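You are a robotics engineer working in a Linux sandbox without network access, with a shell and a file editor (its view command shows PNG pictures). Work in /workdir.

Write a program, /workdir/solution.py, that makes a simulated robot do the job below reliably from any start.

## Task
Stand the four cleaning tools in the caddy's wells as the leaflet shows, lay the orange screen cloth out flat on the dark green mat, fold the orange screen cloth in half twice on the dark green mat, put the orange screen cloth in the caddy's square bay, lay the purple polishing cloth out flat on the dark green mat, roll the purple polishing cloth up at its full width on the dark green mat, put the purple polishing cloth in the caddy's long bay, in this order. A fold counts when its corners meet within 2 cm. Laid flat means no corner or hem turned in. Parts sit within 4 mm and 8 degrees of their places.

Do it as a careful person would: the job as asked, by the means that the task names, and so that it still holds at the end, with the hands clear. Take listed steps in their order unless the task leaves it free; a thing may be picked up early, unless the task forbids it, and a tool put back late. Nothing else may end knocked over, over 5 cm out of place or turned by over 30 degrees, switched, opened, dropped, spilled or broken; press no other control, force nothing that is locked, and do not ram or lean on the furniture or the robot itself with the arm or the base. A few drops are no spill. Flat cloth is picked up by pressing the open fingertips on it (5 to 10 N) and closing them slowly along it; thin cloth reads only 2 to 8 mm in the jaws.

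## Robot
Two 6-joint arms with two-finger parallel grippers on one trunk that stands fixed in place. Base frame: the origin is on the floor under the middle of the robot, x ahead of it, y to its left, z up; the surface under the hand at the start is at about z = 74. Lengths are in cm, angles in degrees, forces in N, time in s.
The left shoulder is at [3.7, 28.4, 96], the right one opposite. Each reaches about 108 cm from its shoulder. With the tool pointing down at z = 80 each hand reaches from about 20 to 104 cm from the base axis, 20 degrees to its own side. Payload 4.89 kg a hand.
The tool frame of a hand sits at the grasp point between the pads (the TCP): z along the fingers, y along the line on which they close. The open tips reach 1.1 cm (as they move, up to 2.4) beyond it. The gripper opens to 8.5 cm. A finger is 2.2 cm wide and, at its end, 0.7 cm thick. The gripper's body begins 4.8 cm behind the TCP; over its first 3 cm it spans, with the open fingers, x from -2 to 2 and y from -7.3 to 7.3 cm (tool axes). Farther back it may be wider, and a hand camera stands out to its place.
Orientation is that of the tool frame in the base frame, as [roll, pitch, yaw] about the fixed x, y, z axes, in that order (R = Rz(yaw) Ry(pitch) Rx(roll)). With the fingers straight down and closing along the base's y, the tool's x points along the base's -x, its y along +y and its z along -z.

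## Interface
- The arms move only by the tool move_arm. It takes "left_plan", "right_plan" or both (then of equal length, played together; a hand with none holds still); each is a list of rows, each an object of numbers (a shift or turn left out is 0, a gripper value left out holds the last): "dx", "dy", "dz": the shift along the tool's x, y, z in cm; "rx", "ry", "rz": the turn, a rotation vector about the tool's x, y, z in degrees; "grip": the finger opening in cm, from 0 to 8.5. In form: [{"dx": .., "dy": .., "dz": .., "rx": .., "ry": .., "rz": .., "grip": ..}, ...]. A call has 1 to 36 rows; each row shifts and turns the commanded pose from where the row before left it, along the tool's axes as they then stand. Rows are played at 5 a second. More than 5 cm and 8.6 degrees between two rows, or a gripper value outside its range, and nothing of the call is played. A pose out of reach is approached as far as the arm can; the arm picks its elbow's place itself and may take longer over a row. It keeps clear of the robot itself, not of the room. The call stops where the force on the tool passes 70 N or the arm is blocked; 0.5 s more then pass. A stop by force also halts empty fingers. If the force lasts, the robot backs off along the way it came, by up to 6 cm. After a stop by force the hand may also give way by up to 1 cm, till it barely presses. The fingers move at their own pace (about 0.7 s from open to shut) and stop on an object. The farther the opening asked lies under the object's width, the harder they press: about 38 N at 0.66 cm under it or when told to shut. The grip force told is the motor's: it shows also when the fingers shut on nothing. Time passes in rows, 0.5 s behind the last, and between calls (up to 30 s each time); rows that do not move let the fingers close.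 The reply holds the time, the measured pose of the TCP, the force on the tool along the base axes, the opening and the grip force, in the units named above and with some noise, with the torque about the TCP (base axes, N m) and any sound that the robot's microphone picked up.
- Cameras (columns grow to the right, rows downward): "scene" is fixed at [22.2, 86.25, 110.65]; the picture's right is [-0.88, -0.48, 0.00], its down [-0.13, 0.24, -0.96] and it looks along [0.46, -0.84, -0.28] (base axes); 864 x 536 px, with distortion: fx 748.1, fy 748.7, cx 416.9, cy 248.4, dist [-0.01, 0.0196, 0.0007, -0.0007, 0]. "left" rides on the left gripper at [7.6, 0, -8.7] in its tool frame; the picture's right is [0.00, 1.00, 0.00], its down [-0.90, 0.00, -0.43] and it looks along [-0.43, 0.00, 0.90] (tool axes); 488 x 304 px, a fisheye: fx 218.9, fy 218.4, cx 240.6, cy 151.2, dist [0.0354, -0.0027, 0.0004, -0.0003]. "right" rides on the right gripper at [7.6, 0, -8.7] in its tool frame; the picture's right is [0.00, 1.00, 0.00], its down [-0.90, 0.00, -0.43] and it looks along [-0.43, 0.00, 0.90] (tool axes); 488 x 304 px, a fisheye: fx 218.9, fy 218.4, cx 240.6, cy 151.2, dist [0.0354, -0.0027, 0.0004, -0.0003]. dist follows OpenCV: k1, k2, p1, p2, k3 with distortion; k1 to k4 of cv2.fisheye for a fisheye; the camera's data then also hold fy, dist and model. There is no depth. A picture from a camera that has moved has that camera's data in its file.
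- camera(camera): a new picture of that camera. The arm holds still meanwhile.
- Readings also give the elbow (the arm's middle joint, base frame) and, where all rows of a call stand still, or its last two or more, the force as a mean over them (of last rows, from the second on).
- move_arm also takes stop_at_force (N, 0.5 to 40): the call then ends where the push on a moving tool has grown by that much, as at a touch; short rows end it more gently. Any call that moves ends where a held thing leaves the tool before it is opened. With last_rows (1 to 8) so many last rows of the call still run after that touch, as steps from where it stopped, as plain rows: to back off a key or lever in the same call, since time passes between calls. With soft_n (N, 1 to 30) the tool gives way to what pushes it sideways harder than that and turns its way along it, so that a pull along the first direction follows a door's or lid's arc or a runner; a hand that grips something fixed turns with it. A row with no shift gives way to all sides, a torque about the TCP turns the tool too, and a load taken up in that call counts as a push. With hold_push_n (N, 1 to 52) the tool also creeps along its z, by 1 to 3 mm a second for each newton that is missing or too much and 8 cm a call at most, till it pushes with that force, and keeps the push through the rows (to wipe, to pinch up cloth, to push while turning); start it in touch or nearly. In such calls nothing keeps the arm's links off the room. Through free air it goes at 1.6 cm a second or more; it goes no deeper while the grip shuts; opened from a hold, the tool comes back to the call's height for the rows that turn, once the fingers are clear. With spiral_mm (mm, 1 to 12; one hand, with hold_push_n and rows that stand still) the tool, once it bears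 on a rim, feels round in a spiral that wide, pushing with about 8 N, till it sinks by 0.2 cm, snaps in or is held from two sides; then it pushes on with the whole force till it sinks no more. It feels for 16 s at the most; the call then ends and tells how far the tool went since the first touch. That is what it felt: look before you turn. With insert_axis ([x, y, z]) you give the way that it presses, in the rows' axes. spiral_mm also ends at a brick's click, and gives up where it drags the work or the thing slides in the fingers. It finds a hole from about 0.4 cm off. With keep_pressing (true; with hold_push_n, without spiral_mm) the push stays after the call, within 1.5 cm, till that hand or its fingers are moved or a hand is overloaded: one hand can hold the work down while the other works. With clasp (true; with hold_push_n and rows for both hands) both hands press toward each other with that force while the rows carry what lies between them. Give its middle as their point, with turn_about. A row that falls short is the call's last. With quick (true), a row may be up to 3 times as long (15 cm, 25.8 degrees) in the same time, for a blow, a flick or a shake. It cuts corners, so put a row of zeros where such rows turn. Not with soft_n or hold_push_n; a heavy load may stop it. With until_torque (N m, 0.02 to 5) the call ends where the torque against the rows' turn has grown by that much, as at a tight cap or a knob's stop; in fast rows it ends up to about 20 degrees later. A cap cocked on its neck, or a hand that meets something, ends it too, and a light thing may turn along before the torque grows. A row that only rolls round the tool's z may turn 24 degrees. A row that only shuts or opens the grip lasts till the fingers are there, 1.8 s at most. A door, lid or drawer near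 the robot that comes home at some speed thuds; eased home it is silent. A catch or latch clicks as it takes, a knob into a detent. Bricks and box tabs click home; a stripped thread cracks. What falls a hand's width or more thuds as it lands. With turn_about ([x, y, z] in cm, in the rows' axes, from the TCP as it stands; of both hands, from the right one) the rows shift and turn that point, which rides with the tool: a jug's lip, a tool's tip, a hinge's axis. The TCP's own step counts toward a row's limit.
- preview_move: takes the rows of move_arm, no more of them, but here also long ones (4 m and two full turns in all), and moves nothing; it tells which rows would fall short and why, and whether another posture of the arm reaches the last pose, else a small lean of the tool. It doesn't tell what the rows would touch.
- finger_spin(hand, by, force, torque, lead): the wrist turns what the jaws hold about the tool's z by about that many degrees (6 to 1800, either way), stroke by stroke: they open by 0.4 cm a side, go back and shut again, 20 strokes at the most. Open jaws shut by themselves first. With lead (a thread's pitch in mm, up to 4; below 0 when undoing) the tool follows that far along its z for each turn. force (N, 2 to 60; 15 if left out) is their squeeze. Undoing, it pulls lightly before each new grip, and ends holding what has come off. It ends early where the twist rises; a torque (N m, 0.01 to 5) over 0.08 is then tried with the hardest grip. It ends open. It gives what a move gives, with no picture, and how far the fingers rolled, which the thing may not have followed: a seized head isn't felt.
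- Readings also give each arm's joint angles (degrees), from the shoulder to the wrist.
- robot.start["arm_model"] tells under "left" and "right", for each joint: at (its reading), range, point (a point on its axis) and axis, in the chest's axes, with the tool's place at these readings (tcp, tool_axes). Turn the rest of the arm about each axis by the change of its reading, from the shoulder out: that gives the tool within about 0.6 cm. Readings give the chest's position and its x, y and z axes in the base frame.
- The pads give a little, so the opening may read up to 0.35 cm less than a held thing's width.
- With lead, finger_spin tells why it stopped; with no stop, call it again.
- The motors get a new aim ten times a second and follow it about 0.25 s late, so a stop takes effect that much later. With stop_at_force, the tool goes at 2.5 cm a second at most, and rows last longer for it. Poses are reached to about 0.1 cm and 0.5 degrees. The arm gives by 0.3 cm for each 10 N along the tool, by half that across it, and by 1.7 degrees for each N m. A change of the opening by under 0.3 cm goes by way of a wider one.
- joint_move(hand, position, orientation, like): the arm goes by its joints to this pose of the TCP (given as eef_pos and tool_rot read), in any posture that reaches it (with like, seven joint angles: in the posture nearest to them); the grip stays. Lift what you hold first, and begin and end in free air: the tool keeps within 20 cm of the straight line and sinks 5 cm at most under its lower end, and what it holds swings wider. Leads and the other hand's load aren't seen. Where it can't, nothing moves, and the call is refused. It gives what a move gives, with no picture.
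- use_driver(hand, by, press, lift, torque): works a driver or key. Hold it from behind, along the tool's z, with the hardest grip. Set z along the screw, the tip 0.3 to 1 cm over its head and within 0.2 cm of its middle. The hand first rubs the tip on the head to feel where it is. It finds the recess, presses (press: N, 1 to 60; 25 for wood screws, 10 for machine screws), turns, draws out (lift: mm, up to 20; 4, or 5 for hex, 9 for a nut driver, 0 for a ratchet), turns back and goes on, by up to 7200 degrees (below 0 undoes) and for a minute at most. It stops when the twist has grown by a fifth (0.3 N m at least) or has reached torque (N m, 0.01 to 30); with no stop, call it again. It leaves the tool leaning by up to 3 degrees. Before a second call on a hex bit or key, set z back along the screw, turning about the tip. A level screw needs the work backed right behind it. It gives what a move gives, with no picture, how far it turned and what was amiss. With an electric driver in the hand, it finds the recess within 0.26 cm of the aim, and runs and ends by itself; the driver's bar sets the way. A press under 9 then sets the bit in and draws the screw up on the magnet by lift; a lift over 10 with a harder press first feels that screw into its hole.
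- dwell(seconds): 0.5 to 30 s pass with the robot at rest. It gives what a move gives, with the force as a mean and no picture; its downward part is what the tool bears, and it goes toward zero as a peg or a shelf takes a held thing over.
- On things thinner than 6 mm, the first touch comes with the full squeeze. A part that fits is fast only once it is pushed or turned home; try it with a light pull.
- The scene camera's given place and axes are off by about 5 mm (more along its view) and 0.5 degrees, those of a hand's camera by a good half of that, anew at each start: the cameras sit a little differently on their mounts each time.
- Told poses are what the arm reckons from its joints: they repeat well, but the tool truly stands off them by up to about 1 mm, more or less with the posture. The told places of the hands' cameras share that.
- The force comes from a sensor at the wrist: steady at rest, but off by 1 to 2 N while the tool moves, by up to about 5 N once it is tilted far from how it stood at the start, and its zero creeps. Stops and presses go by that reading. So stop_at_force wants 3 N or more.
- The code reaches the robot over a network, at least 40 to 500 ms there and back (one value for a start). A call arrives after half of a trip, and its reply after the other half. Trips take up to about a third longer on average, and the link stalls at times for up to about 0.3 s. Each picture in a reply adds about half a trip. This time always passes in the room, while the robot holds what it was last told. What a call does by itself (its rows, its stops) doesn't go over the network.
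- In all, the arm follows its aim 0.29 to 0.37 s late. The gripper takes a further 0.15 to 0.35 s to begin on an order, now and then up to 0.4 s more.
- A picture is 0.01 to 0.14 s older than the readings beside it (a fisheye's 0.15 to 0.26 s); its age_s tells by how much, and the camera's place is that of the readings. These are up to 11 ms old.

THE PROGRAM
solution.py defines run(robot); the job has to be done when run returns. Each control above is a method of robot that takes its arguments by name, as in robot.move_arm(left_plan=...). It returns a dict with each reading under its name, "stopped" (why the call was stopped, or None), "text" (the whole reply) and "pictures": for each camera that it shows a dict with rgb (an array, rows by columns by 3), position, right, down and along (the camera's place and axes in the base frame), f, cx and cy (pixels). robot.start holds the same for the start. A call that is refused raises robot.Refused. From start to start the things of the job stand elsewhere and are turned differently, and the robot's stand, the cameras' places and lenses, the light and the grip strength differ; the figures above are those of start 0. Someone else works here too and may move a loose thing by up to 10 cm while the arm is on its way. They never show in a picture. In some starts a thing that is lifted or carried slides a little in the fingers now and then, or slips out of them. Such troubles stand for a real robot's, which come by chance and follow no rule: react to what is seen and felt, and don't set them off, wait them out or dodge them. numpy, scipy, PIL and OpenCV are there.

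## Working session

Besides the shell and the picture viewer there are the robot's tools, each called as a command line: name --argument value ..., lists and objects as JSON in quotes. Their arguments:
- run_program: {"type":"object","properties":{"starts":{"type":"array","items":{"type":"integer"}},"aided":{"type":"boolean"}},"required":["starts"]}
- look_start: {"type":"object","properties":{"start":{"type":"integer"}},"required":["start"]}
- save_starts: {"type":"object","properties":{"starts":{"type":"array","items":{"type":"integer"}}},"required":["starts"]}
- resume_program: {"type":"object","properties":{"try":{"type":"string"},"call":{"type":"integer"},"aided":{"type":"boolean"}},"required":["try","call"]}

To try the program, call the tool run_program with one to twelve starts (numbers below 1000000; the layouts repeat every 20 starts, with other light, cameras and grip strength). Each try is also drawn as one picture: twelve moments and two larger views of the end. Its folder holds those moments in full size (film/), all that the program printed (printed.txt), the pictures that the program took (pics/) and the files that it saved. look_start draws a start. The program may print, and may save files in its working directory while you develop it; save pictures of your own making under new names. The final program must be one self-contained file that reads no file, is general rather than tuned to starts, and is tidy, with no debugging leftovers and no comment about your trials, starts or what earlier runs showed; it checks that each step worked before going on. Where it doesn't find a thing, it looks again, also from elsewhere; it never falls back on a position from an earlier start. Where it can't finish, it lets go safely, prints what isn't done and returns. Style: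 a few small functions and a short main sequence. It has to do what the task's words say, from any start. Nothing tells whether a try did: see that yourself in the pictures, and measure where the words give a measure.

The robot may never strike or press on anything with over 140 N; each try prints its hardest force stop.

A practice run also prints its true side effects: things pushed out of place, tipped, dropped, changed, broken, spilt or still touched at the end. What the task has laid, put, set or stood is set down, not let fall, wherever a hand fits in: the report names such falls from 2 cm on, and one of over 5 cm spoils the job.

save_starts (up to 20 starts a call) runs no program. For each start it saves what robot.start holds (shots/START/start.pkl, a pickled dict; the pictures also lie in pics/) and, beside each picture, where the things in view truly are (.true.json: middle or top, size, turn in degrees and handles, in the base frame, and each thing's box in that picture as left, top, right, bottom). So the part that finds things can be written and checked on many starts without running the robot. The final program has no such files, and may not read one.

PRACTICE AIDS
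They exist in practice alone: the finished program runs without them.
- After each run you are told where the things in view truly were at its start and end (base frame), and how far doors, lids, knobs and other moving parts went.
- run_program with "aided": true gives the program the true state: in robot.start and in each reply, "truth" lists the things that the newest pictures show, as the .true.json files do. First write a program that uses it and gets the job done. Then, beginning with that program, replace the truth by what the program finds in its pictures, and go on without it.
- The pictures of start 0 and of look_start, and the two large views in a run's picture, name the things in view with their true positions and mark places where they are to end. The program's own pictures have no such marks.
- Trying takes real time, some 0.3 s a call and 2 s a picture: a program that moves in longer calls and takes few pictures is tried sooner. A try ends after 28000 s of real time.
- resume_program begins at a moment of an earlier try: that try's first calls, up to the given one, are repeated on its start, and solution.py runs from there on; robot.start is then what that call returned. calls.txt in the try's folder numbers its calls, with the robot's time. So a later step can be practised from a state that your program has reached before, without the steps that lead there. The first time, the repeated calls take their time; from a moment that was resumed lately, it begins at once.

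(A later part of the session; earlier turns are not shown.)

```bash
cd /workdir && cat src/70_fold.py src/80_main.py
```

```text
# ---------------------------------------------------------------- folding and rolling

HALF = ORANGE.size[0] / 2


def box_of(points):
    """The corners, anticlockwise from the far right one, of the rectangle that an outline follows."""
    yaw = wrap(cv2.minAreaRect(points.astype(np.float32))[2], 90)
    low, high = np.percentile(turned(points, -yaw), [4, 96], axis=0)
    return turned((low + high) / 2 + ROUND * (high - low) / 2, yaw)


def extent(box):
    """How far a box reaches away from the robot, and across."""
    return np.array([dist(box[1], box[2]), dist(box[0], box[1])])


def folded_to(points, size, slack):
    """Whether the outline is a full rectangle of that size, with no layer sticking out by more than slack."""
    box = box_of(points)
    excess = extent(box) - size
    return excess.min() > -1.2 and excess.max() < slack and gaps(points, box).max() < slack + 0.5


def is_packet(points):
    return folded_to(points, (HALF, HALF), FOLD_SLACK[0])


def is_roll(points):
    thickness, width = extent(box_of(points))
    return thickness < 8.2 and abs(width - PURPLE.size[1] - 1) < 3.2


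def withdraw(rig, hands, opening, mat):
    """Opens the fingers as they rise, and draws them back out of the cloth."""
    if max(fingertip(rig, h)[2] for h in hands) > TABLE + 5:
        return put_down(rig, hands, mat)
    rig.move({h: [Pose(rig.pos(h) + UP * opening * 0.35, grip=opening), Pose(), Pose(),
                  Pose(rig.pos(h) + UP * opening * 0.5 + rig.rot(h).apply([0, 0, -3.5]))] for h in hands}, speed=6)
    lift_off(rig, hands, 8)


def first_fold(rig, corners, mat):
    """Lifts the cloth by its middle, so that its halves hang against each other, and trails it down again."""
    sides = sides_of(corners)
    # Of a skewed cloth, the half that leans left goes on top: the second fold then evens the skew out.
    out = outward(sides[0 if dist(corners[0], corners[2]) > dist(corners[1], corners[3]) else 2])
    crease, rig.loose = (sides[0][::-1] + sides[2]) / 2 - out * 0.35, -out
    grips = pair_of_grips(*crease + np.outer([3.5, -3.5], unit(crease[1] - crease[0])))
    if pinch(rig, grips, 3.4):
        way = ((0, 14), (-16, 13), (-6, 9.5), (0.5, 5.5), (4, 2.5), (5.5, 1))
        carry(rig, [raised(shifted(grips, out * ahead), height) for ahead, height in way], speed=10)
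    withdraw(rig, HANDS, 3, mat)


def second_fold(rig, corners, mat):
    """Sweeps both layers of the halved cloth's right end into the left hand and lays them just short of its left end."""
    sides, depth = sides_of(corners - rig.loose * 0.6), 4.6
    out = outward(sides[3])
    grip = across(sides[3].mean(0) + out * (0.8 - depth) / 2, out, 2.4)
    if pinch(rig, {"left": grip}, depth + 0.8, out) and holds(rig, ["left"], VAR['least']):
        start, goal = fingertip(rig, "left")[:2], sides[1].mean(0) + out * (depth + 0.7) + rig.loose * 0.3
        arc = ((0, 0, 1.5), (0.15, 0, 5.4), (0.4, 0, 9), (0.65, 0.7 * VAR['hook'], 9), (0.95 + 0.13 * VAR['hook'], 1.4 * VAR['hook'], 4.3), (1, 0, 1.2))
        carry(rig, [{"left": Grip(at(start + (goal - start) * s + rig.loose * aside, TABLE + height), grip.yaw, -out * 60 * min(s, 1))}
                    for s, aside, height in arc], speed=8)
    withdraw(rig, ["left"], 3, mat)


def draw_up(rig, points, way, inset, mat):
    """Stands one finger at an edge, by the loose corner; the other one slides up the layers that fall short of it."""
    box = box_of(points)
    corner, side = box[np.argmax(box @ rig.loose)], max(sides_of(box), key=lambda s: outward(s) @ way)
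    edge, out = nearest(points, corner + unit(side.mean(0) - corner) * 3.2), outward(side)
    if touch(rig, {"left": across(edge - out * (inset + 2.75), out, 3.5)}, 5.5):
        slide_fingers(rig, ["left"], -out, 2.5, 7)
    withdraw(rig, ["left"], 3.5, mat)


def fold_twice(rig, points, mat):
    """Folds the flat cloth in half and in half again. Gives the packet's outline, or None if its corners don't meet."""
    size = ORANGE.size
    for halve, halved in ((first_fold, (HALF, 2 * HALF)), (second_fold, (HALF, HALF))):
        for _ in range(3):
            halve(rig, np.array([sharp_corner(points, corner) for corner in box_of(points)]), mat)
            points = find_cloth(rig, ORANGE, mat, middle_of(points))
            say(rig, 'ACT', 'folded', extent(box_of(points)), gaps(points, box_of(points)), tfold(rig))  #DEV
            if not folded_to(points, size, 2.5):
                break
        if not folded_to(points, halved, 2.2 if halve is first_fold else 3.5):
            return None
        size = halved
    ways = [(0, 1), rig.loose]
    rig.loose = unit(rig.loose + [0, 1])
    for way, inset in zip(ways * 2, (0.5, 0.3, 0, 0)):
        draw_up(rig, points, way, inset, mat)
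        points = find_cloth(rig, ORANGE, mat, middle_of(points))
        say(rig, 'ACT', 'drawn', extent(box_of(points)), gaps(points, box_of(points)), tfold(rig))  #DEV
        if is_packet(points) and corners_meet(rig, "left", box_of(points), rig.loose):
            return points


def swing(rig, grips, shift, tilt, rest, peak=0.35):
    """Carries what the hands have pinched over the cloth, tipping the wrists that way. Tells whether it is still held."""
    starts, length = {h: fingertip(rig, h)[:2] for h in grips}, np.linalg.norm(shift)
    return carry(rig, [{h: Grip(at(starts[h] + shift * s, TABLE + rest + peak * length * max(np.sin(np.pi * s), 0) ** 0.7), g.yaw,
                                np.multiply(g.lean, 1 - s) + unit(shift) * tilt * s) for h, g in grips.items()}
                       for s in (0.05, 0.15, 0.3, 0.5, 0.7, 0.85, 0.95, 1)], speed=10)


def roll_ends(rig, rear, out):
    """Looks down with both hands. Gives their grips on the roll's far side, and the cloth's length from there."""
    rig.move({h: tips_at(h, at(g.place - out * 5, TABLE + 13), g.yaw)._replace(grip=8) for h, g in rear.items()})
    grips, lengths = dict(rear), []
    for hand, grip in rear.items():
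        view = rig.look(hand)
        seen = within(Frame(grip.place, bearing(out)), view.patch(largest(view.colour(*PURPLE.colour))))
        along = seen[abs(seen[:, 1]) < 2.5, 0]
        near, far = np.percentile(along, [0.5, 99.5]) if len(along) else (0, 0)
        grips[hand] = grip._replace(place=grip.place + out * far)
        lengths.append(far - near)
    say(rig, 'ends', np.array(lengths), np.array([g.place[0] for g in grips.values()]))  #DEV
    return grips, max(lengths)


def roll_up(rig, points, mat):
    """Turns the far hem in, then turns the roll over and over towards the robot. Gives its outline, or None."""
    box = box_of(points)
    out, rolled = outward(box[:2]), 0.0
    rear = pair_of_grips(*box[:2].mean(0) + np.outer([7.1, -7.1], turned(out, 90)))
    for _ in range(11):
        inset, opening = (1.6, 4.4) if rolled > 2 else (2.1, 3.8)
        grips = {h: Grip(g.place - out * inset, g.yaw, out * min(rolled / 14, 1) * 8) for h, g in rear.items()}
        if pinch(rig, grips, opening):
            if rolled > 15:
                rig.move({h: Pose(rig.pos(h) + at(out * 2, 0.4)) for h in HANDS}, speed=6)
            shift = np.interp(np.mean([rig.width(h) for h in HANDS]), [0.3, 0.6], [7.5, 5]) if rolled > 2 else 4.2
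            swing(rig, grips, -out * min(shift, 5.5 + rolled / 8), 56, 1.5 + rolled / 25)
        withdraw(rig, HANDS, 2.5 + rolled / 25, mat)
        snap(rig, PURPLE, 'flip')  #DEV
        rear, length = roll_ends(rig, rear, out)
        rolled = PURPLE.size[0] - length
        if length < 8 or rear["left"].place[0] < mat.centre[0] - 9:
            break
    if length < 8:
        pinch(rig, pair_of_grips(*(g.place - out * length / 2 + turned(out, 90) * SIDE[h] * 2 for h, g in rear.items())), OPEN)
        withdraw(rig, HANDS, 5, mat)        # squeezed at its ends, the roll stays shut
    points = find_cloth(rig, PURPLE, mat, mat.centre)
    say(rig, 'ACT', 'rolled', extent(box_of(points)))  #DEV
    return points if is_roll(points) else None


# ---------------------------------------------------------------- putting the cloths in the caddy

def standing_tools(caddy):
    return np.vstack([tool_balls(tool, standing(placed(caddy, tool.well), FLOOR)) for tool in TOOLS])


def ease(path, caddy):
    """How well the right hand gets through some stations over the caddy."""
    poses = [tips_at("right", *grip)._replace(grip=4.0) for grip in path]
    forced = max(dist(lean_and_yaw(pose.rot)[:2], turned(grip.lean, 90)) for pose, grip in zip(poses, path))
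    room = min(min(clearance(pose, standing_tools(caddy)), spare_reach("right", *pose[:2]) + 1.5) for pose in poses)
    return min(room, 1.5) - forced / 10 - abs(path[0].yaw) / 200 - 9 * (abs(path[0].yaw) > 145)


def in_bay(rig, cloth, caddy, bay, mat):
    """The cloth's outline in the bay's own frame, if all of it lies in the bay."""
    frame = Frame(placed(caddy, bay.middle), caddy.yaw)
    points, _ = spot_cloth(look_down(rig, "right", frame.centre, 40), cloth, mat, FLOOR + 1.5)
    say(rig, 'ACT', 'bay', *(() if points is None else (abs(within(frame, points)).max(0), extent(box_of(within(frame, points))), gaps(points, box_of(points)))), tfold(rig))  #DEV
    if points is not None and (abs(within(frame, points)) < np.divide(bay.size, 2) + 0.6).all():
        return within(frame, points)


def trail_in(rig, grip, opening, way, out, path, caddy, bay, turns):
    """Takes the cloth near one end with the right hand and lays it in a bay, loose end first. Gives the way it was drawn."""
    def stations(yaw, ahead, middle):
        return [Grip(at(middle + ahead * along, FLOOR + height), wrap(yaw + bearing(ahead) - bearing(out)), ahead * tilt)
                for along, height, tilt in path]

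    def merit(yaw, turn):
        return ease(stations(yaw, heading(caddy.yaw + turn), placed(caddy, bay.middle)), caddy) - max(abs(yaw - 25) - 135, 0) / 20

    yaw, turn = max(((wrap(grip.yaw + flip), turn) for flip in (0, 180) for turn in turns), key=lambda option: merit(*option))
    if pinch(rig, {"right": grip._replace(yaw=yaw)}, opening, way):
        start, height = fingertip(rig, "right")[:2], path[0][1]
        up = [Grip(at(start, FLOOR + 2), yaw), Grip(at(start - out * height / 5, FLOOR + height), yaw)]
        down = stations(yaw, heading(caddy.yaw + turn), placed(caddy, bay.middle))
        if carry(rig, [{"right": g} for g in up + down[:1]], speed=12):
            snap(rig, ORANGE if bay is SQUARE_BAY else PURPLE, 'over')  #DEV
            carry(rig, [{"right": g} for g in down], speed=7)
    return heading(caddy.yaw + turn)


def feel_height(rig, hand, grip):
    """The height at which the shut fingertips press lightly on the cloth."""
    def pose(height):
        return tips_at(hand, at(grip.place, height), grip.yaw)._replace(grip=0)

    height = max(fingertip(rig, hand)[2], FLOOR + 2.2)
    rig.move({hand: [Pose(rig.pos(hand) + UP * (height - fingertip(rig, hand)[2])), pose(min(height, FLOOR + 15)), pose(FLOOR + 2.2)]})
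    rig.move({hand: pose(TABLE - 0.5)}, speed=1.5, stop_at_force=3)
    rig.feel = [round(float(fingertip(rig, hand)[2] - TABLE), 2), round(float(rig.force(hand)[2]), 1)]  #DEV
    rig.still(hand, 5, hold_push_n=4)
    rig.feel += [round(float(fingertip(rig, hand)[2] - TABLE), 2), round(float(rig.force(hand)[2]), 1), np.round(fingertip(rig, hand)[:2], 2).tolist()]  #DEV
    return fingertip(rig, hand)[2]


def corners_meet(rig, hand, box, loose):
    """Feels whether the packet is as thick at the tip of its loose corner as farther in."""
    corner = box[np.argmax(box @ loose)]
    inward = unit(box.mean(0) - corner)
    yaw = wrap(bearing(inward) + 90, 180)
    if hand == "right":
        yaw = max(wrap(yaw + np.arange(0, 360, 90)), key=lambda y: ease([Grip(at(corner + inward, FLOOR), y)], rig.caddy) - abs(wrap(y - yaw, 180)) / 200)
    heights = []
    for depth in (4.5, 1.5, 2.4, 0.9, -2)[:5 if hand == "left" else 4]:
        heights.append(feel_height(rig, hand, Grip(corner + inward * depth, yaw)))
        say(rig, 'FEEL', depth, float(yaw), rig.feel)  #DEV
    lift_off(rig, [hand])
    peek(rig, ORANGE, 'felt', [hand])  #DEV
    say(rig, 'FELT', np.subtract(heights, heights[0]), lean_and_yaw(rig.rot(hand)), tfold(rig))  #DEV
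    return abs(heights[1] - heights[0]) < VAR['felt']


def stow_packet(rig, points, caddy, mat):
    """Takes the folded cloth by its four corners and draws it over the rim into the square bay. Tells whether it lies there."""
    box = box_of(points)
    out = unit(box[np.argmax(box @ rig.loose)] - box.mean(0))
    corner = box.mean(0) + out * ((points - box.mean(0)) @ out).max()
    path = [(along, height, 0) for along, height in
            ((-17, 29), (-17, 15.5), (-10, 13.5), (-4, 11), (1, 7), (4.7, 3.5), (7, 1.5), (6.6, 0.8), (8.8 - VAR['inner'], 0.7))]
    ahead = trail_in(rig, across(corner - out * (VAR['inner'] - 0.8) / 2, out, 2.4), VAR['inner'] + 0.8, out, out, path, caddy, SQUARE_BAY, (45, 135))
    say(rig, 'AHEAD', float(bearing(ahead))); snap(rig, ORANGE, 'landed')  #DEV
    withdraw(rig, ["right"], 3, mat)
    points = in_bay(rig, ORANGE, caddy, SQUARE_BAY, mat)
    return points is not None and is_packet(points) and corners_meet(rig, "right", placed(caddy, box_of(points) + SQUARE_BAY.middle), ahead)


def stow_roll(rig, points, caddy, mat):
    """Takes the roll near one end and lays it along the long bay. Tells whether it lies there."""
    box = box_of(points)
    out, path = unit(box[0] - box[1]), ((-9, 37, -20), (-9, 23, -20), (-4, 17.5, -20), (6.5, 7.7, -15), (10, 0.8, 0))
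    trail_in(rig, Grip(box.mean(0) + out * 9.5, bearing(out)), OPEN, (0, 0), out, path, caddy, LONG_BAY, (90, -90))
    withdraw(rig, ["right"], 5, mat)
    snap(rig, PURPLE, 'set')  #DEV
    points = in_bay(rig, PURPLE, caddy, LONG_BAY, mat)
    return points is not None and is_roll(points)


# ---------------------------------------------------------------- the job

def pack_cloth(rig, cloth, near, shape, in_shape, stow, mat):
    """Lays a cloth flat, gives it its shape and stows it; starts afresh if it comes out untidy."""
    rig.loose = np.zeros(2)
    for _ in range(8):
        points = shape(rig, lay_flat(rig, cloth, mat, near), mat)
        near = mat.centre
        for _ in range(3):
            if points is None or not in_shape(points) or abs(within(mat, points.mean(0))).max() > MAT_HALF:
                break
            park(rig, "left", mat)
            rig.caddy = find_caddy(rig, rig.caddy.centre)
            if stow(rig, points, rig.caddy, mat):
                say(rig, 'STOWED')  #DEV
                return
            points = find_cloth(rig, cloth, mat, mat.centre)
            near = middle_of(points)
    raise Failed(f"the {cloth.name} would not stay tidy")


def clear_hands(rig, mat):
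    if mat:
        put_down(rig, HANDS, mat)
    travel(rig, {h: reachable(h, at(rig.pos(h), max(rig.pos(h)[2], TRAVEL)), rig.rot(h)) for h in HANDS})


def run(robot):
    rig, mat = Rig(robot), None
    to_do = ["standing the tools in their wells", "folding and stowing the orange cloth", "rolling and stowing the purple cloth"]
    try:
        mat, views = survey(rig)
        park(rig, "left", mat)
        rig.caddy = stand_tools(rig, mat, find_caddy(rig, mat.centre + [3, -47]), views)
        after_tools(rig, mat)  #DEV
        to_do.pop(0)
        pack_cloth(rig, ORANGE, mat.centre + [-7, 33], fold_twice, is_packet, stow_packet, mat)
        to_do.pop(0)
        pack_cloth(rig, PURPLE, mat.centre + [16, 32], roll_up, is_roll, stow_roll, mat)
        say(rig, 'DONE')  #DEV
        print("The caddy is packed.")
    except (Failed, robot.Refused) as trouble:
        say(rig, 'Failed:', trouble)  #DEV
        print(f"Stopped, because {trouble}. Not done: {'; '.join(to_do)}.")
    clear_hands(rig, mat)
```

run_program --starts '[40,52,56,58,42,54,45,49,53,51,55,59]' --aided true

```text
start 40: the program ran to its end; ended at 1508 s after 627 calls; force stops 0; side effects: none; picture: runs/057_start40/film.png
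truly, at the start (base frame, cm): cleaning caddy middle [68.2, -45.0, 75.7], turned 48.0 degrees; swab tube middle [59.6, -15.4, 78.2], turned -163.0 degrees; screen cleaner bottle middle [75.0, 1.6, 80.2], turned -169.0 degrees; keyboard brush middle [66.7, -21.4, 80.0], turned -119.0 degrees; air blower middle [75.6, -7.4, 80.3], turned 142.0 degrees; orange screen cloth middle [55.5, 38.3, 75.9], its own corners [[58.2, 39.1, 74.1], [61.3, 30.7, 74.1], [55.3, 28.0, 77.8], [46.9, 48.0, 74.2]], 31% lying open; dark green mat top [64.8, 2.0, 74.0], turned -90.0 degrees; caddy's square bay top [70.1, -52.5, 74.4], turned 48.0 degrees; purple polishing cloth middle [86.5, 33.8, 75.8], its own corners [[82.1, 31.4, 74.1], [86.7, 22.9, 74.1], [93.9, 29.3, 74.3], [84.5, 34.3, 78.7]], 28% lying open; caddy's long bay top [74.0, -38.6, 74.4], turned 48.0 degrees
truly, at the end (base frame, cm): cleaning caddy middle [68.1, -45.0, 75.7], turned 47.0 degrees; swab tube middle [60.0, -45.9, 78.6], turned -171.0 degrees; screen cleaner bottle middle [52.1, -43.9, 80.6], turned -170.0 degrees; keyboard brush middle [65.4, -39.8, 80.4], turned -119.0 degrees; air blower middle [58.1, -38.4, 80.7], turned 132.0 degrees; orange screen cloth middle [59.5, -0.6, 74.2], its own corners [[46.7, -13.7, 74.1], [72.1, -14.0, 74.8], [73.0, 12.4, 74.2], [46.9, 11.6, 74.1]], 97% lying open; dark green mat top [64.8, 2.0, 74.0], turned -90.0 degrees; caddy's square bay top [69.9, -52.4, 74.4], turned 47.0 degrees; purple polishing cloth middle [86.5, 33.8, 75.8], its own corners [[82.1, 31.4, 74.1], [86.7, 22.9, 74.1], [93.9, 29.3, 74.3], [84.5, 34.3, 78.7]], 28% lying open; caddy's long bay top [74.0, -38.5, 74.4], turned 47.0 degrees; leaflet middle [100.1, -10.9, 87.3], turned -90.0 degrees
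Stopped, because the orange screen cloth would not lie flat. Not done: folding and stowing the orange cloth; rolling and stowing the purple cloth.

start 52: the program ran to its end; ended at 1522 s after 619 calls; force stops 0; side effects: none; picture: runs/057_start52/film.png
truly, at the start (base frame, cm): cleaning caddy middle [73.7, -50.7, 75.7], turned -88.0 degrees; swab tube middle [69.5, -10.3, 78.2], turned -5.0 degrees; screen cleaner bottle middle [77.1, -12.3, 80.2], turned 83.0 degrees; keyboard brush middle [69.8, -25.5, 80.0], turned -61.0 degrees; air blower middle [80.7, 1.3, 80.3], turned 143.0 degrees; orange screen cloth middle [64.7, 32.8, 76.2], its own corners [[66.5, 32.8, 74.3], [66.6, 24.1, 74.1], [63.5, 24.5, 74.1], [57.5, 40.6, 74.1]], 22% lying open; dark green mat top [69.8, -3.0, 74.0], turned -90.0 degrees; caddy's square bay top [67.1, -46.7, 74.4], turned -88.0 degrees; purple polishing cloth middle [88.7, 28.8, 75.6], its own corners [[83.5, 25.5, 74.1], [87.3, 16.3, 74.2], [93.5, 22.4, 75.5], [92.9, 33.8, 74.1]], 33% lying open; caddy's long bay top [74.0, -59.4, 74.4], turned -88.0 degrees
truly, at the end (base frame, cm): cleaning caddy middle [73.7, -50.7, 75.7], turned -88.0 degrees; swab tube middle [78.8, -44.2, 78.6], turned -6.0 degrees; screen cleaner bottle middle [85.6, -40.2, 80.6], turned 82.0 degrees; keyboard brush middle [79.1, -52.4, 80.4], turned -61.0 degrees; air blower middle [85.3, -48.2, 80.7], turned 174.0 degrees; orange screen cloth middle [71.4, 0.1, 74.3], its own corners [[83.7, -13.3, 74.1], [83.9, 12.6, 74.6], [61.6, 13.5, 76.6], [62.9, -12.0, 74.8]], 86% lying open; dark green mat top [69.8, -3.0, 74.0], turned -90.0 degrees; caddy's square bay top [67.1, -46.7, 74.4], turned -88.0 degrees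; purple polishing cloth middle [88.7, 28.8, 75.6], its own corners [[83.5, 25.5, 74.1], [87.3, 16.3, 74.2], [93.5, 22.4, 75.5], [92.9, 33.8, 74.1]], 33% lying open; caddy's long bay top [74.0, -59.4, 74.4], turned -88.0 degrees; leaflet middle [103.6, -22.2, 87.3], turned -95.0 degrees
Stopped, because the orange screen cloth would not lie flat. Not done: folding and stowing the orange cloth; rolling and stowing the purple cloth.

start 56: the program ran to its end; ended at 1582 s after 692 calls; force stops 0; side effects: none; picture: runs/057_start56/film.png
truly, at the start (base frame, cm): cleaning caddy middle [59.9, -47.3, 75.7], turned 106.0 degrees; swab tube middle [42.9, -24.0, 78.2], turned -36.0 degrees; screen cleaner bottle middle [64.7, -21.9, 80.2], turned -175.0 degrees; keyboard brush middle [49.5, -24.3, 80.0], turned -102.0 degrees; air blower middle [72.2, -22.7, 80.3], turned 90.0 degrees; orange screen cloth middle [49.4, 30.2, 76.3], its own corners [[51.5, 30.8, 74.1], [50.7, 21.9, 74.1], [47.9, 22.5, 75.2], [41.5, 37.9, 74.1]], 17% lying open; dark green mat top [54.8, -3.0, 74.0], turned -90.0 degrees; caddy's square bay top [67.2, -49.6, 74.4], turned 106.0 degrees; purple polishing cloth middle [71.6, 26.2, 75.6], its own corners [[66.6, 24.6, 74.1], [70.5, 14.9, 74.1], [77.2, 20.0, 74.9], [73.9, 38.7, 74.1]], 33% lying open; caddy's long bay top [57.4, -39.0, 74.4], turned 106.0 degrees; leaflet middle [90.3, -23.9, 87.3], turned -90.0 degrees
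truly, at the end (base frame, cm): cleaning caddy middle [59.9, -47.3, 75.7], turned 106.0 degrees; swab tube middle [56.6, -54.8, 78.6], turned -36.0 degrees; screen cleaner bottle middle [50.9, -60.4, 80.6], turned -174.0 degrees; keyboard brush middle [54.1, -47.0, 80.4], turned -102.0 degrees; air blower middle [49.2, -52.6, 80.7], turned 130.0 degrees; orange screen cloth middle [61.4, 1.2, 74.5], its own corners [[61.0, 16.0, 76.3], [52.4, 1.6, 74.1], [64.7, -18.0, 74.6], [51.6, 2.4, 75.6]], 45% lying open; dark green mat top [54.8, -3.0, 74.0], turned -90.0 degrees; caddy's square bay top [67.2, -49.6, 74.4], turned 106.0 degrees; purple polishing cloth middle [71.6, 26.2, 75.6], its own corners [[66.6, 24.6, 74.1], [70.5, 14.9, 74.1], [77.2, 20.0, 74.9], [73.9, 38.7, 74.1]], 33% lying open; caddy's long bay top [57.4, -39.0, 74.4], turned 106.0 degrees; leaflet middle [90.3, -23.9, 87.3], turned -90.0 degrees
Stopped, because the orange screen cloth would not lie flat. Not done: folding and stowing the orange cloth; rolling and stowing the purple cloth.

start 58: the program ran to its end; ended at 489 s after 224 calls; force stops 0; side effects: screen cloth is still touched; picture: runs/057_start58/film.png
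truly, at the start (base frame, cm): cleaning caddy middle [72.4, -34.1, 75.7], turned -95.0 degrees; swab tube middle [77.5, -6.0, 78.2], turned -124.0 degrees; screen cleaner bottle middle [65.3, -13.0, 80.2], turned 72.0 degrees; keyboard brush middle [70.7, -16.0, 80.0], turned -90.0 degrees; air blower middle [92.1, -14.9, 80.3], turned 2.0 degrees; orange screen cloth middle [67.4, 43.4, 76.1], its own corners [[70.4, 44.3, 74.1], [72.1, 36.3, 74.1], [69.4, 31.6, 76.4], [56.5, 50.1, 74.2]], 33% lying open; dark green mat top [74.8, 7.0, 74.0], turned -90.0 degrees; caddy's square bay top [66.4, -29.3, 74.4], turned -95.0 degrees; purple polishing cloth middle [90.8, 45.7, 75.9], its own corners [[86.8, 42.5, 74.1], [91.2, 36.1, 76.7], [98.4, 41.6, 74.1], [89.6, 49.5, 80.1]], 30% lying open; caddy's long bay top [71.6, -42.8, 74.4], turned -95.0 degrees
truly, at the end (base frame, cm): cleaning caddy middle [72.4, -34.1, 75.7], turned -95.0 degrees; swab tube middle [78.3, -28.4, 78.6], turned -123.0 degrees; screen cleaner bottle middle [85.7, -25.2, 80.6], turned 72.0 degrees; keyboard brush middle [77.6, -36.5, 80.4], turned -89.0 degrees; air blower middle [84.3, -33.1, 80.7], turned 12.0 degrees; orange screen cloth middle [68.2, 51.5, 94.2], its own corners [[63.0, 50.7, 85.1], [69.1, 58.0, 80.8], [70.9, 49.2, 86.4], [68.7, 43.7, 100.1]], 20% lying open; dark green mat top [74.8, 7.0, 74.0], turned -90.0 degrees; caddy's square bay top [66.4, -29.3, 74.4], turned -95.0 degrees; purple polishing cloth middle [90.8, 45.7, 75.9], its own corners [[86.8, 42.5, 74.1], [91.2, 36.1, 76.7], [98.4, 41.6, 74.1], [89.6, 49.5, 80.1]], 30% lying open; caddy's long bay top [71.6, -42.8, 74.4], turned -95.0 degrees; leaflet middle [109.9, -20.9, 87.3], turned -88.0 degrees
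Stopped, because the orange screen cloth was not found. Not done: folding and stowing the orange cloth; rolling and stowing the purple cloth.

start 42: the program ran to its end; ended at 704 s after 334 calls; force stops 0; side effects: screen cloth is still touched; picture: runs/057_start42/film.png
truly, at the start (base frame, cm): cleaning caddy middle [73.5, -53.9, 75.7], turned -83.0 degrees; swab tube middle [75.0, -35.2, 78.2], turned 59.0 degrees; screen cleaner bottle middle [56.1, -10.9, 80.2], turned 67.0 degrees; keyboard brush middle [62.3, -25.3, 80.0], turned -96.0 degrees; air blower middle [75.1, -11.6, 80.3], turned 6.0 degrees; orange screen cloth middle [60.1, 30.3, 75.9], its own corners [[62.0, 32.5, 74.1], [66.4, 24.0, 74.1], [60.7, 19.6, 78.1], [50.6, 35.0, 74.1]], 31% lying open; dark green mat top [69.8, -3.0, 74.0], turned -90.0 degrees; caddy's square bay top [66.7, -50.5, 74.4], turned -83.0 degrees; purple polishing cloth middle [82.9, 28.1, 75.7], its own corners [[78.0, 26.1, 74.1], [80.6, 16.6, 74.1], [89.4, 21.3, 75.1], [85.7, 34.3, 74.1]], 32% lying open; caddy's long bay top [74.7, -62.6, 74.4], turned -83.0 degrees
truly, at the end (base frame, cm): cleaning caddy middle [73.5, -53.9, 75.7], turned -83.0 degrees; swab tube middle [78.0, -47.0, 78.6], turned 59.0 degrees; screen cleaner bottle middle [84.6, -42.3, 80.6], turned 67.0 degrees; keyboard brush middle [79.1, -55.2, 80.4], turned -96.0 degrees; air blower middle [85.0, -50.5, 80.7], turned 36.0 degrees; orange screen cloth middle [63.3, 42.8, 91.5], its own corners [[63.7, 35.1, 86.5], [67.8, 45.7, 77.4], [61.3, 40.4, 82.7], [62.3, 34.1, 102.6]], 18% lying open; dark green mat top [69.8, -3.0, 74.0], turned -90.0 degrees; caddy's square bay top [66.7, -50.5, 74.4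], turned -83.0 degrees; purple polishing cloth middle [82.9, 28.1, 75.7], its own corners [[78.0, 26.1, 74.1], [80.1, 16.6, 74.1], [89.2, 21.2, 74.5], [85.7, 34.3, 74.1]], 32% lying open; caddy's long bay top [74.7, -62.6, 74.4], turned -83.0 degrees; leaflet middle [106.2, -16.1, 87.3], turned -91.0 degrees
Stopped, because the orange screen cloth was not found. Not done: folding and stowing the orange cloth; rolling and stowing the purple cloth.

start 54: the program ran to its end; ended at 1653 s after 778 calls; force stops 0; side effects: none; picture: runs/057_start54/film.png
truly, at the start (base frame, cm): cleaning caddy middle [67.0, -48.9, 75.7], turned -104.0 degrees; swab tube middle [68.1, -14.6, 78.2], turned 92.0 degrees; screen cleaner bottle middle [67.0, -21.9, 80.2], turned -141.0 degrees; keyboard brush middle [62.9, -28.6, 80.0], turned -86.0 degrees; air blower middle [76.1, -8.4, 80.3], turned 62.0 degrees; orange screen cloth middle [55.5, 25.9, 76.1], its own corners [[57.5, 25.9, 74.1], [54.5, 17.5, 74.1], [55.7, 18.1, 74.3], [48.9, 35.0, 74.1]], 19% lying open; dark green mat top [64.8, -3.0, 74.0], turned -90.0 degrees; caddy's square bay top [61.8, -43.3, 74.4], turned -104.0 degrees; purple polishing cloth middle [83.0, 26.4, 75.9], its own corners [[76.5, 25.1, 74.1], [76.6, 17.5, 76.4], [88.2, 18.6, 74.3], [93.1, 37.1, 74.1]], 32% lying open; caddy's long bay top [64.9, -57.4, 74.4], turned -104.0 degrees; leaflet middle [98.4, -33.0, 87.3], turned -94.0 degrees
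truly, at the end (base frame, cm): cleaning caddy middle [67.0, -48.9, 75.7], turned -104.0 degrees; swab tube middle [73.6, -44.1, 78.6], turned 48.0 degrees; screen cleaner bottle middle [81.3, -42.1, 80.6], turned -152.0 degrees; keyboard brush middle [71.7, -52.2, 80.4], turned -86.0 degrees; air blower middle [79.0, -49.7, 80.7], turned 73.0 degrees; orange screen cloth middle [62.8, 10.5, 74.6], its own corners [[59.1, 18.0, 74.1], [56.4, 15.7, 75.9], [57.9, 18.0, 74.1], [57.3, 15.2, 74.9]], 26% lying open; dark green mat top [64.8, -3.0, 74.0], turned -90.0 degrees; caddy's square bay top [61.8, -43.3, 74.4], turned -104.0 degrees; purple polishing cloth middle [83.0, 26.4, 75.9], its own corners [[76.5, 25.1, 74.1], [76.6, 17.5, 76.4], [88.2, 18.6, 74.3], [93.1, 37.1, 74.1]], 32% lying open; caddy's long bay top [64.9, -57.4, 74.4], turned -104.0 degrees
Stopped, because the orange screen cloth would not lie flat. Not done: folding and stowing the orange cloth; rolling and stowing the purple cloth.

start 45: the program ran to its end; ended at 1508 s after 588 calls; force stops 0; side effects: none; picture: runs/057_start45/film.png
truly, at the start (base frame, cm): cleaning caddy middle [81.5, -47.1, 75.7], turned -174.0 degrees; swab tube middle [74.7, -9.8, 78.2], turned -79.0 degrees; screen cleaner bottle middle [97.3, 1.0, 80.2], turned -20.0 degrees; keyboard brush middle [69.9, -23.9, 80.0], turned -108.0 degrees; air blower middle [88.6, -18.0, 80.3], turned 109.0 degrees; orange screen cloth middle [67.9, 26.1, 76.0], its own corners [[70.0, 27.3, 74.4], [70.0, 18.8, 74.1], [71.7, 15.9, 77.0], [59.0, 32.8, 74.2]], 26% lying open; dark green mat top [74.8, 2.0, 74.0], turned -90.0 degrees; caddy's square bay top [85.0, -40.3, 74.4], turned -174.0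 degrees; purple polishing cloth middle [94.8, 34.0, 75.7], its own corners [[88.1, 33.0, 74.1], [90.5, 22.8, 74.1], [98.5, 25.4, 74.9], [96.9, 35.8, 79.7]], 34% lying open; caddy's long bay top [72.8, -48.1, 74.4], turned -174.0 degrees
truly, at the end (base frame, cm): cleaning caddy middle [81.5, -47.0, 75.7], turned -174.0 degrees; swab tube middle [88.3, -51.7, 78.6], turned -80.0 degrees; screen cleaner bottle middle [92.7, -58.2, 80.6], turned -44.0 degrees; keyboard brush middle [80.1, -52.6, 80.4], turned -118.0 degrees; air blower middle [84.8, -58.6, 80.7], turned 115.0 degrees; orange screen cloth middle [70.7, 6.2, 74.3], its own corners [[58.6, -7.9, 74.1], [58.3, 17.8, 75.6], [78.3, 19.6, 74.1], [84.8, -4.6, 74.3]], 89% lying open; dark green mat top [74.8, 2.0, 74.0], turned -90.0 degrees; caddy's square bay top [85.0, -40.2, 74.4], turned -174.0 degrees; purple polishing cloth middle [94.8, 34.0, 75.7], its own corners [[88.1, 33.0, 74.1], [90.5, 22.8, 74.1], [98.5, 25.4, 74.9], [96.9, 35.8, 79.7]], 34% lying open; caddy's long bay top [72.8, -47.9, 74.4], turned -174.0 degrees; leaflet middle [111.6, -25.8, 87.3], turned -90.0 degrees
Stopped, because the orange screen cloth would not lie flat. Not done: folding and stowing the orange cloth; rolling and stowing the purple cloth.

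start 49: the program ran to its end; ended at 1803 s after 749 calls; force stops 0; side effects: none; picture: runs/057_start49/film.png
truly, at the start (base frame, cm): cleaning caddy middle [72.6, -38.5, 75.7], turned 42.0 degrees; swab tube middle [73.7, 8.4, 78.2], turned -65.0 degrees; screen cleaner bottle middle [87.1, -6.2, 80.2], turned -12.0 degrees; keyboard brush middle [66.5, -14.4, 80.0], turned -122.0 degrees; air blower middle [92.3, -12.8, 80.3], turned -95.0 degrees; orange screen cloth middle [62.6, 47.3, 76.0], its own corners [[64.3, 49.6, 74.1], [68.8, 41.8, 74.1], [69.0, 38.3, 76.2], [52.9, 51.4, 74.1]], 27% lying open; dark green mat top [69.8, 12.0, 74.0], turned -90.0 degrees; caddy's square bay top [73.7, -46.1, 74.4], turned 42.0 degrees; purple polishing cloth middle [86.8, 42.4, 75.7], its own corners [[81.3, 42.2, 74.1], [84.4, 32.5, 74.1], [90.2, 34.7, 75.4], [93.2, 49.5, 74.1]], 29% lying open; caddy's long bay top [79.1, -32.6, 74.4], turned 42.0 degrees
truly, at the end (base frame, cm): cleaning caddy middle [72.6, -38.5, 75.7], turned 42.0 degrees; swab tube middle [64.3, -38.7, 78.6], turned -65.0 degrees; screen cleaner bottle middle [56.8, -36.1, 80.6], turned -12.0 degrees; keyboard brush middle [70.3, -33.2, 80.4], turned -122.0 degrees; air blower middle [63.1, -31.1, 80.7], turned -105.0 degrees; orange screen cloth middle [73.4, -46.6, 74.9], its own corners [[65.5, -44.6, 74.5], [66.7, -45.5, 74.9], [64.8, -44.9, 74.9], [65.3, -46.8, 74.7]], 26% lying open; dark green mat top [69.8, 12.0, 74.0], turned -90.0 degrees; caddy's square bay top [73.7, -46.1, 74.4], turned 42.0 degrees; purple polishing cloth middle [80.1, -34.1, 75.7], its own corners [[73.5, -23.7, 74.5], [84.6, -42.7, 74.5], [88.3, -43.1, 75.9], [74.4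, -26.9, 74.9]], 23% lying open; caddy's long bay top [79.1, -32.6, 74.4], turned 42.0 degrees; leaflet middle [106.8, -6.7, 87.3], turned -90.0 degrees
The caddy is packed.

start 53: the program ran to its end; ended at 1680 s after 629 calls; force stops 0; side effects: none; picture: runs/057_start53/film.png
truly, at the start (base frame, cm): cleaning caddy middle [70.4, -39.9, 75.7], turned 13.0 degrees; swab tube middle [55.9, -5.5, 78.2], turned 91.0 degrees; screen cleaner bottle middle [84.0, -12.9, 80.2], turned 78.0 degrees; keyboard brush middle [61.2, -18.4, 80.0], turned -108.0 degrees; air blower middle [75.2, -10.1, 80.3], turned 107.0 degrees; orange screen cloth middle [61.7, 40.3, 76.2], its own corners [[64.0, 40.3, 74.1], [62.0, 31.5, 74.1], [59.5, 32.8, 74.6], [56.0, 49.4, 74.1]], 19% lying open; dark green mat top [69.8, 7.0, 74.0], turned -90.0 degrees; caddy's square bay top [67.7, -47.1, 74.4], turned 13.0 degrees; purple polishing cloth middle [86.2, 35.0, 75.9], its own corners [[81.6, 34.4, 74.1], [85.8, 25.0, 74.1], [93.4, 28.2, 74.1], [87.1, 35.3, 81.4]], 29% lying open; caddy's long bay top [78.9, -38.0, 74.4], turned 13.0 degrees
truly, at the end (base frame, cm): cleaning caddy middle [70.4, -39.9, 75.7], turned 13.0 degrees; swab tube middle [63.1, -36.0, 78.6], turned 91.0 degrees; screen cleaner bottle middle [57.9, -30.0, 80.6], turned 78.0 degrees; keyboard brush middle [71.1, -34.3, 80.4], turned -108.0 degrees; air blower middle [65.8, -28.9, 80.7], turned 116.0 degrees; orange screen cloth middle [68.9, 13.7, 74.7], its own corners [[73.6, 21.8, 75.0], [74.0, 16.7, 76.2], [73.7, 20.3, 74.2], [73.1, 19.3, 74.3]], 27% lying open; dark green mat top [69.8, 7.0, 74.0], turned -90.0 degrees; caddy's square bay top [67.7, -47.1,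 74.4], turned 13.0 degrees; purple polishing cloth middle [86.2, 35.0, 75.9], its own corners [[81.6, 34.4, 74.1], [85.8, 25.0, 74.1], [93.4, 28.2, 74.1], [87.1, 35.3, 81.4]], 29% lying open; caddy's long bay top [78.9, -38.0, 74.4], turned 13.0 degrees; leaflet middle [104.9, -7.6, 87.3], turned -89.0 degrees
Stopped, because the orange screen cloth would not lie flat. Not done: folding and stowing the orange cloth; rolling and stowing the purple cloth.

start 51: the program ran to its end; ended at 1682 s after 695 calls; force stops 0; side effects: none; picture: runs/057_start51/film.png
truly, at the start (base frame, cm): cleaning caddy middle [78.9, -41.0, 75.7], turned -127.0 degrees; swab tube middle [76.4, -4.2, 78.2], turned -86.0 degrees; screen cleaner bottle middle [85.9, -13.7, 80.2], turned -130.0 degrees; keyboard brush middle [69.8, -14.8, 80.0], turned -68.0 degrees; air blower middle [85.3, 8.1, 80.3], turned 76.0 degrees; orange screen cloth middle [68.4, 44.4, 76.4], its own corners [[70.6, 43.8, 74.1], [66.9, 36.2, 74.1], [64.7, 37.5, 74.8], [61.9, 53.6, 74.2]], 19% lying open; dark green mat top [74.8, 7.0, 74.0], turned -90.0 degrees; caddy's square bay top [76.3, -33.9, 74.4], turned -127.0 degrees; purple polishing cloth middle [91.3, 37.1, 76.0], its own corners [[88.4, 34.1, 74.1], [92.3, 27.8, 74.9], [99.1, 33.6, 74.1], [89.4, 36.1, 78.0]], 22% lying open; caddy's long bay top [73.6, -48.1, 74.4], turned -127.0 degrees
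truly, at the end (base frame, cm): cleaning caddy middle [79.0, -41.0, 75.7], turned -126.0 degrees; swab tube middle [87.0, -39.2, 78.6], turned -85.0 degrees; screen cleaner bottle middle [94.9, -40.0, 80.6], turned -131.0 degrees; keyboard brush middle [82.1, -45.8, 80.4], turned -69.0 degrees; air blower middle [89.7, -46.2, 80.7], turned 86.0 degrees; orange screen cloth middle [81.6, 13.6, 74.7], its own corners [[88.7, 20.0, 74.2], [87.1, 19.0, 74.5], [88.7, 18.5, 74.2], [88.7, 17.6, 75.3]], 27% lying open; dark green mat top [74.8, 7.0, 74.0], turned -90.0 degrees; caddy's square bay top [76.3, -33.8, 74.4], turned -126.0 degrees; purple polishing cloth middle [91.3, 37.1, 76.0], its own corners [[88.4, 34.1, 74.1], [92.3, 27.8, 74.9], [99.1, 33.6, 74.1], [89.4, 36.1, 78.0]], 22% lying open; caddy's long bay top [73.9, -48.0, 74.4], turned -126.0 degrees
Stopped, because the orange screen cloth would not lie flat. Not done: folding and stowing the orange cloth; rolling and stowing the purple cloth.

start 55: the program ran to its end; ended at 1517 s after 627 calls; force stops 0; side effects: none; picture: runs/057_start55/film.png
truly, at the start (base frame, cm): cleaning caddy middle [67.1, -50.6, 75.7], turned -172.0 degrees; swab tube middle [62.5, -15.5, 78.2], turned -136.0 degrees; screen cleaner bottle middle [84.8, -18.5, 80.2], turned -155.0 degrees; keyboard brush middle [68.2, -24.7, 80.0], turned -87.0 degrees; air blower middle [60.3, -8.5, 80.3], turned -67.0 degrees; orange screen cloth middle [57.6, 31.8, 76.0], its own corners [[59.6, 32.2, 74.3], [59.6, 24.4, 74.1], [61.9, 22.5, 77.4], [49.8, 39.8, 74.1]], 24% lying open; dark green mat top [64.8, -3.0, 74.0], turned -90.0 degrees; caddy's square bay top [70.4, -43.7, 74.4], turned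 -172.0 degrees; purple polishing cloth middle [78.8, 24.2, 76.0], its own corners [[74.2, 22.6, 74.1], [79.5, 13.8, 74.1], [85.6, 19.6, 76.0], [76.3, 22.6, 77.8]], 24% lying open; caddy's long bay top [58.4, -51.7, 74.4], turned -172.0 degrees
truly, at the end (base frame, cm): cleaning caddy middle [66.5, -50.2, 75.7], turned -173.0 degrees; swab tube middle [73.3, -54.9, 78.6], turned -115.0 degrees; screen cleaner bottle middle [77.9, -61.4, 80.6], turned -153.0 degrees; keyboard brush middle [65.2, -55.9, 80.4], turned -88.0 degrees; air blower middle [69.9, -61.7, 80.7], turned -58.0 degrees; orange screen cloth middle [57.6, 0.1, 74.3], its own corners [[49.8, -13.8, 75.0], [50.1, 11.4, 75.5], [68.6, 14.4, 75.0], [68.9, -9.6, 74.8]], 83% lying open; dark green mat top [64.8, -3.0, 74.0], turned -90.0 degrees; caddy's square bay top [70.0, -43.3, 74.4], turned -173.0 degrees; purple polishing cloth middle [79.1, 24.1, 75.9], its own corners [[72.5, 20.7, 74.1], [79.3, 13.9, 74.1], [85.7, 19.9, 76.2], [76.2, 22.8, 77.8]], 24% lying open; caddy's long bay top [57.9, -51.2, 74.4], turned -173.0 degrees
Stopped, because the orange screen cloth would not lie flat. Not done: folding and stowing the orange cloth; rolling and stowing the purple cloth.

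start 59: the program ran to its end; ended at 1637 s after 614 calls; force stops 0; side effects: none; picture: runs/057_start59/film.png
truly, at the start (base frame, cm): cleaning caddy middle [57.8, -54.0, 75.7], turned -96.0 degrees; swab tube middle [48.2, -25.7, 78.2], turned 35.0 degrees; screen cleaner bottle middle [58.2, -27.6, 80.2], turned 84.0 degrees; keyboard brush middle [44.9, -32.9, 80.0], turned -93.0 degrees; air blower middle [54.3, -17.7, 80.3], turned -113.0 degrees; orange screen cloth middle [48.7, 27.4, 76.0], its own corners [[51.9, 27.5, 74.1], [54.2, 19.0, 74.1], [50.0, 17.3, 75.0], [39.0, 34.9, 74.1]], 30% lying open; dark green mat top [54.8, -8.0, 74.0], turned -90.0 degrees; caddy's square bay top [51.9, -49.1, 74.4], turned -96.0 degrees; purple polishing cloth middle [71.9, 22.6, 75.7], its own corners [[66.6, 19.9, 74.1], [73.9, 11.3, 74.2], [80.5, 17.0, 74.1], [79.6, 31.5, 74.1]], 34% lying open; caddy's long bay top [56.8, -62.7, 74.4], turned -96.0 degrees; leaflet middle [86.5, -19.0, 87.3], turned -89.0 degrees
truly, at the end (base frame, cm): cleaning caddy middle [57.7, -53.8, 75.7], turned -96.0 degrees; swab tube middle [63.7, -48.2, 78.6], turned 25.0 degrees; screen cleaner bottle middle [71.2, -45.1, 80.6], turned 83.0 degrees; keyboard brush middle [62.8, -56.3, 80.4], turned -93.0 degrees; air blower middle [69.7, -53.1, 80.7], turned -90.0 degrees; orange screen cloth middle [50.6, -49.8, 75.6], its own corners [[57.9, -44.6, 75.4], [41.4, -48.9, 74.1], [57.6, -42.1, 76.8], [57.6, -44.3, 74.8]], 30% lying open; dark green mat top [54.8, -8.0, 74.0], turned -90.0 degrees; caddy's square bay top [51.8, -48.9, 74.4], turned -96.0 degrees; purple polishing cloth middle [71.9, 22.6, 75.7], its own corners [[66.6, 19.9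, 74.1], [73.9, 11.3, 74.2], [80.5, 17.0, 74.1], [79.6, 31.5, 74.1]], 34% lying open; caddy's long bay top [56.7, -62.5, 74.4], turned -96.0 degrees
Stopped, because the orange screen cloth would not lie flat. Not done: folding and stowing the orange cloth; rolling and stowing the purple cloth.
```

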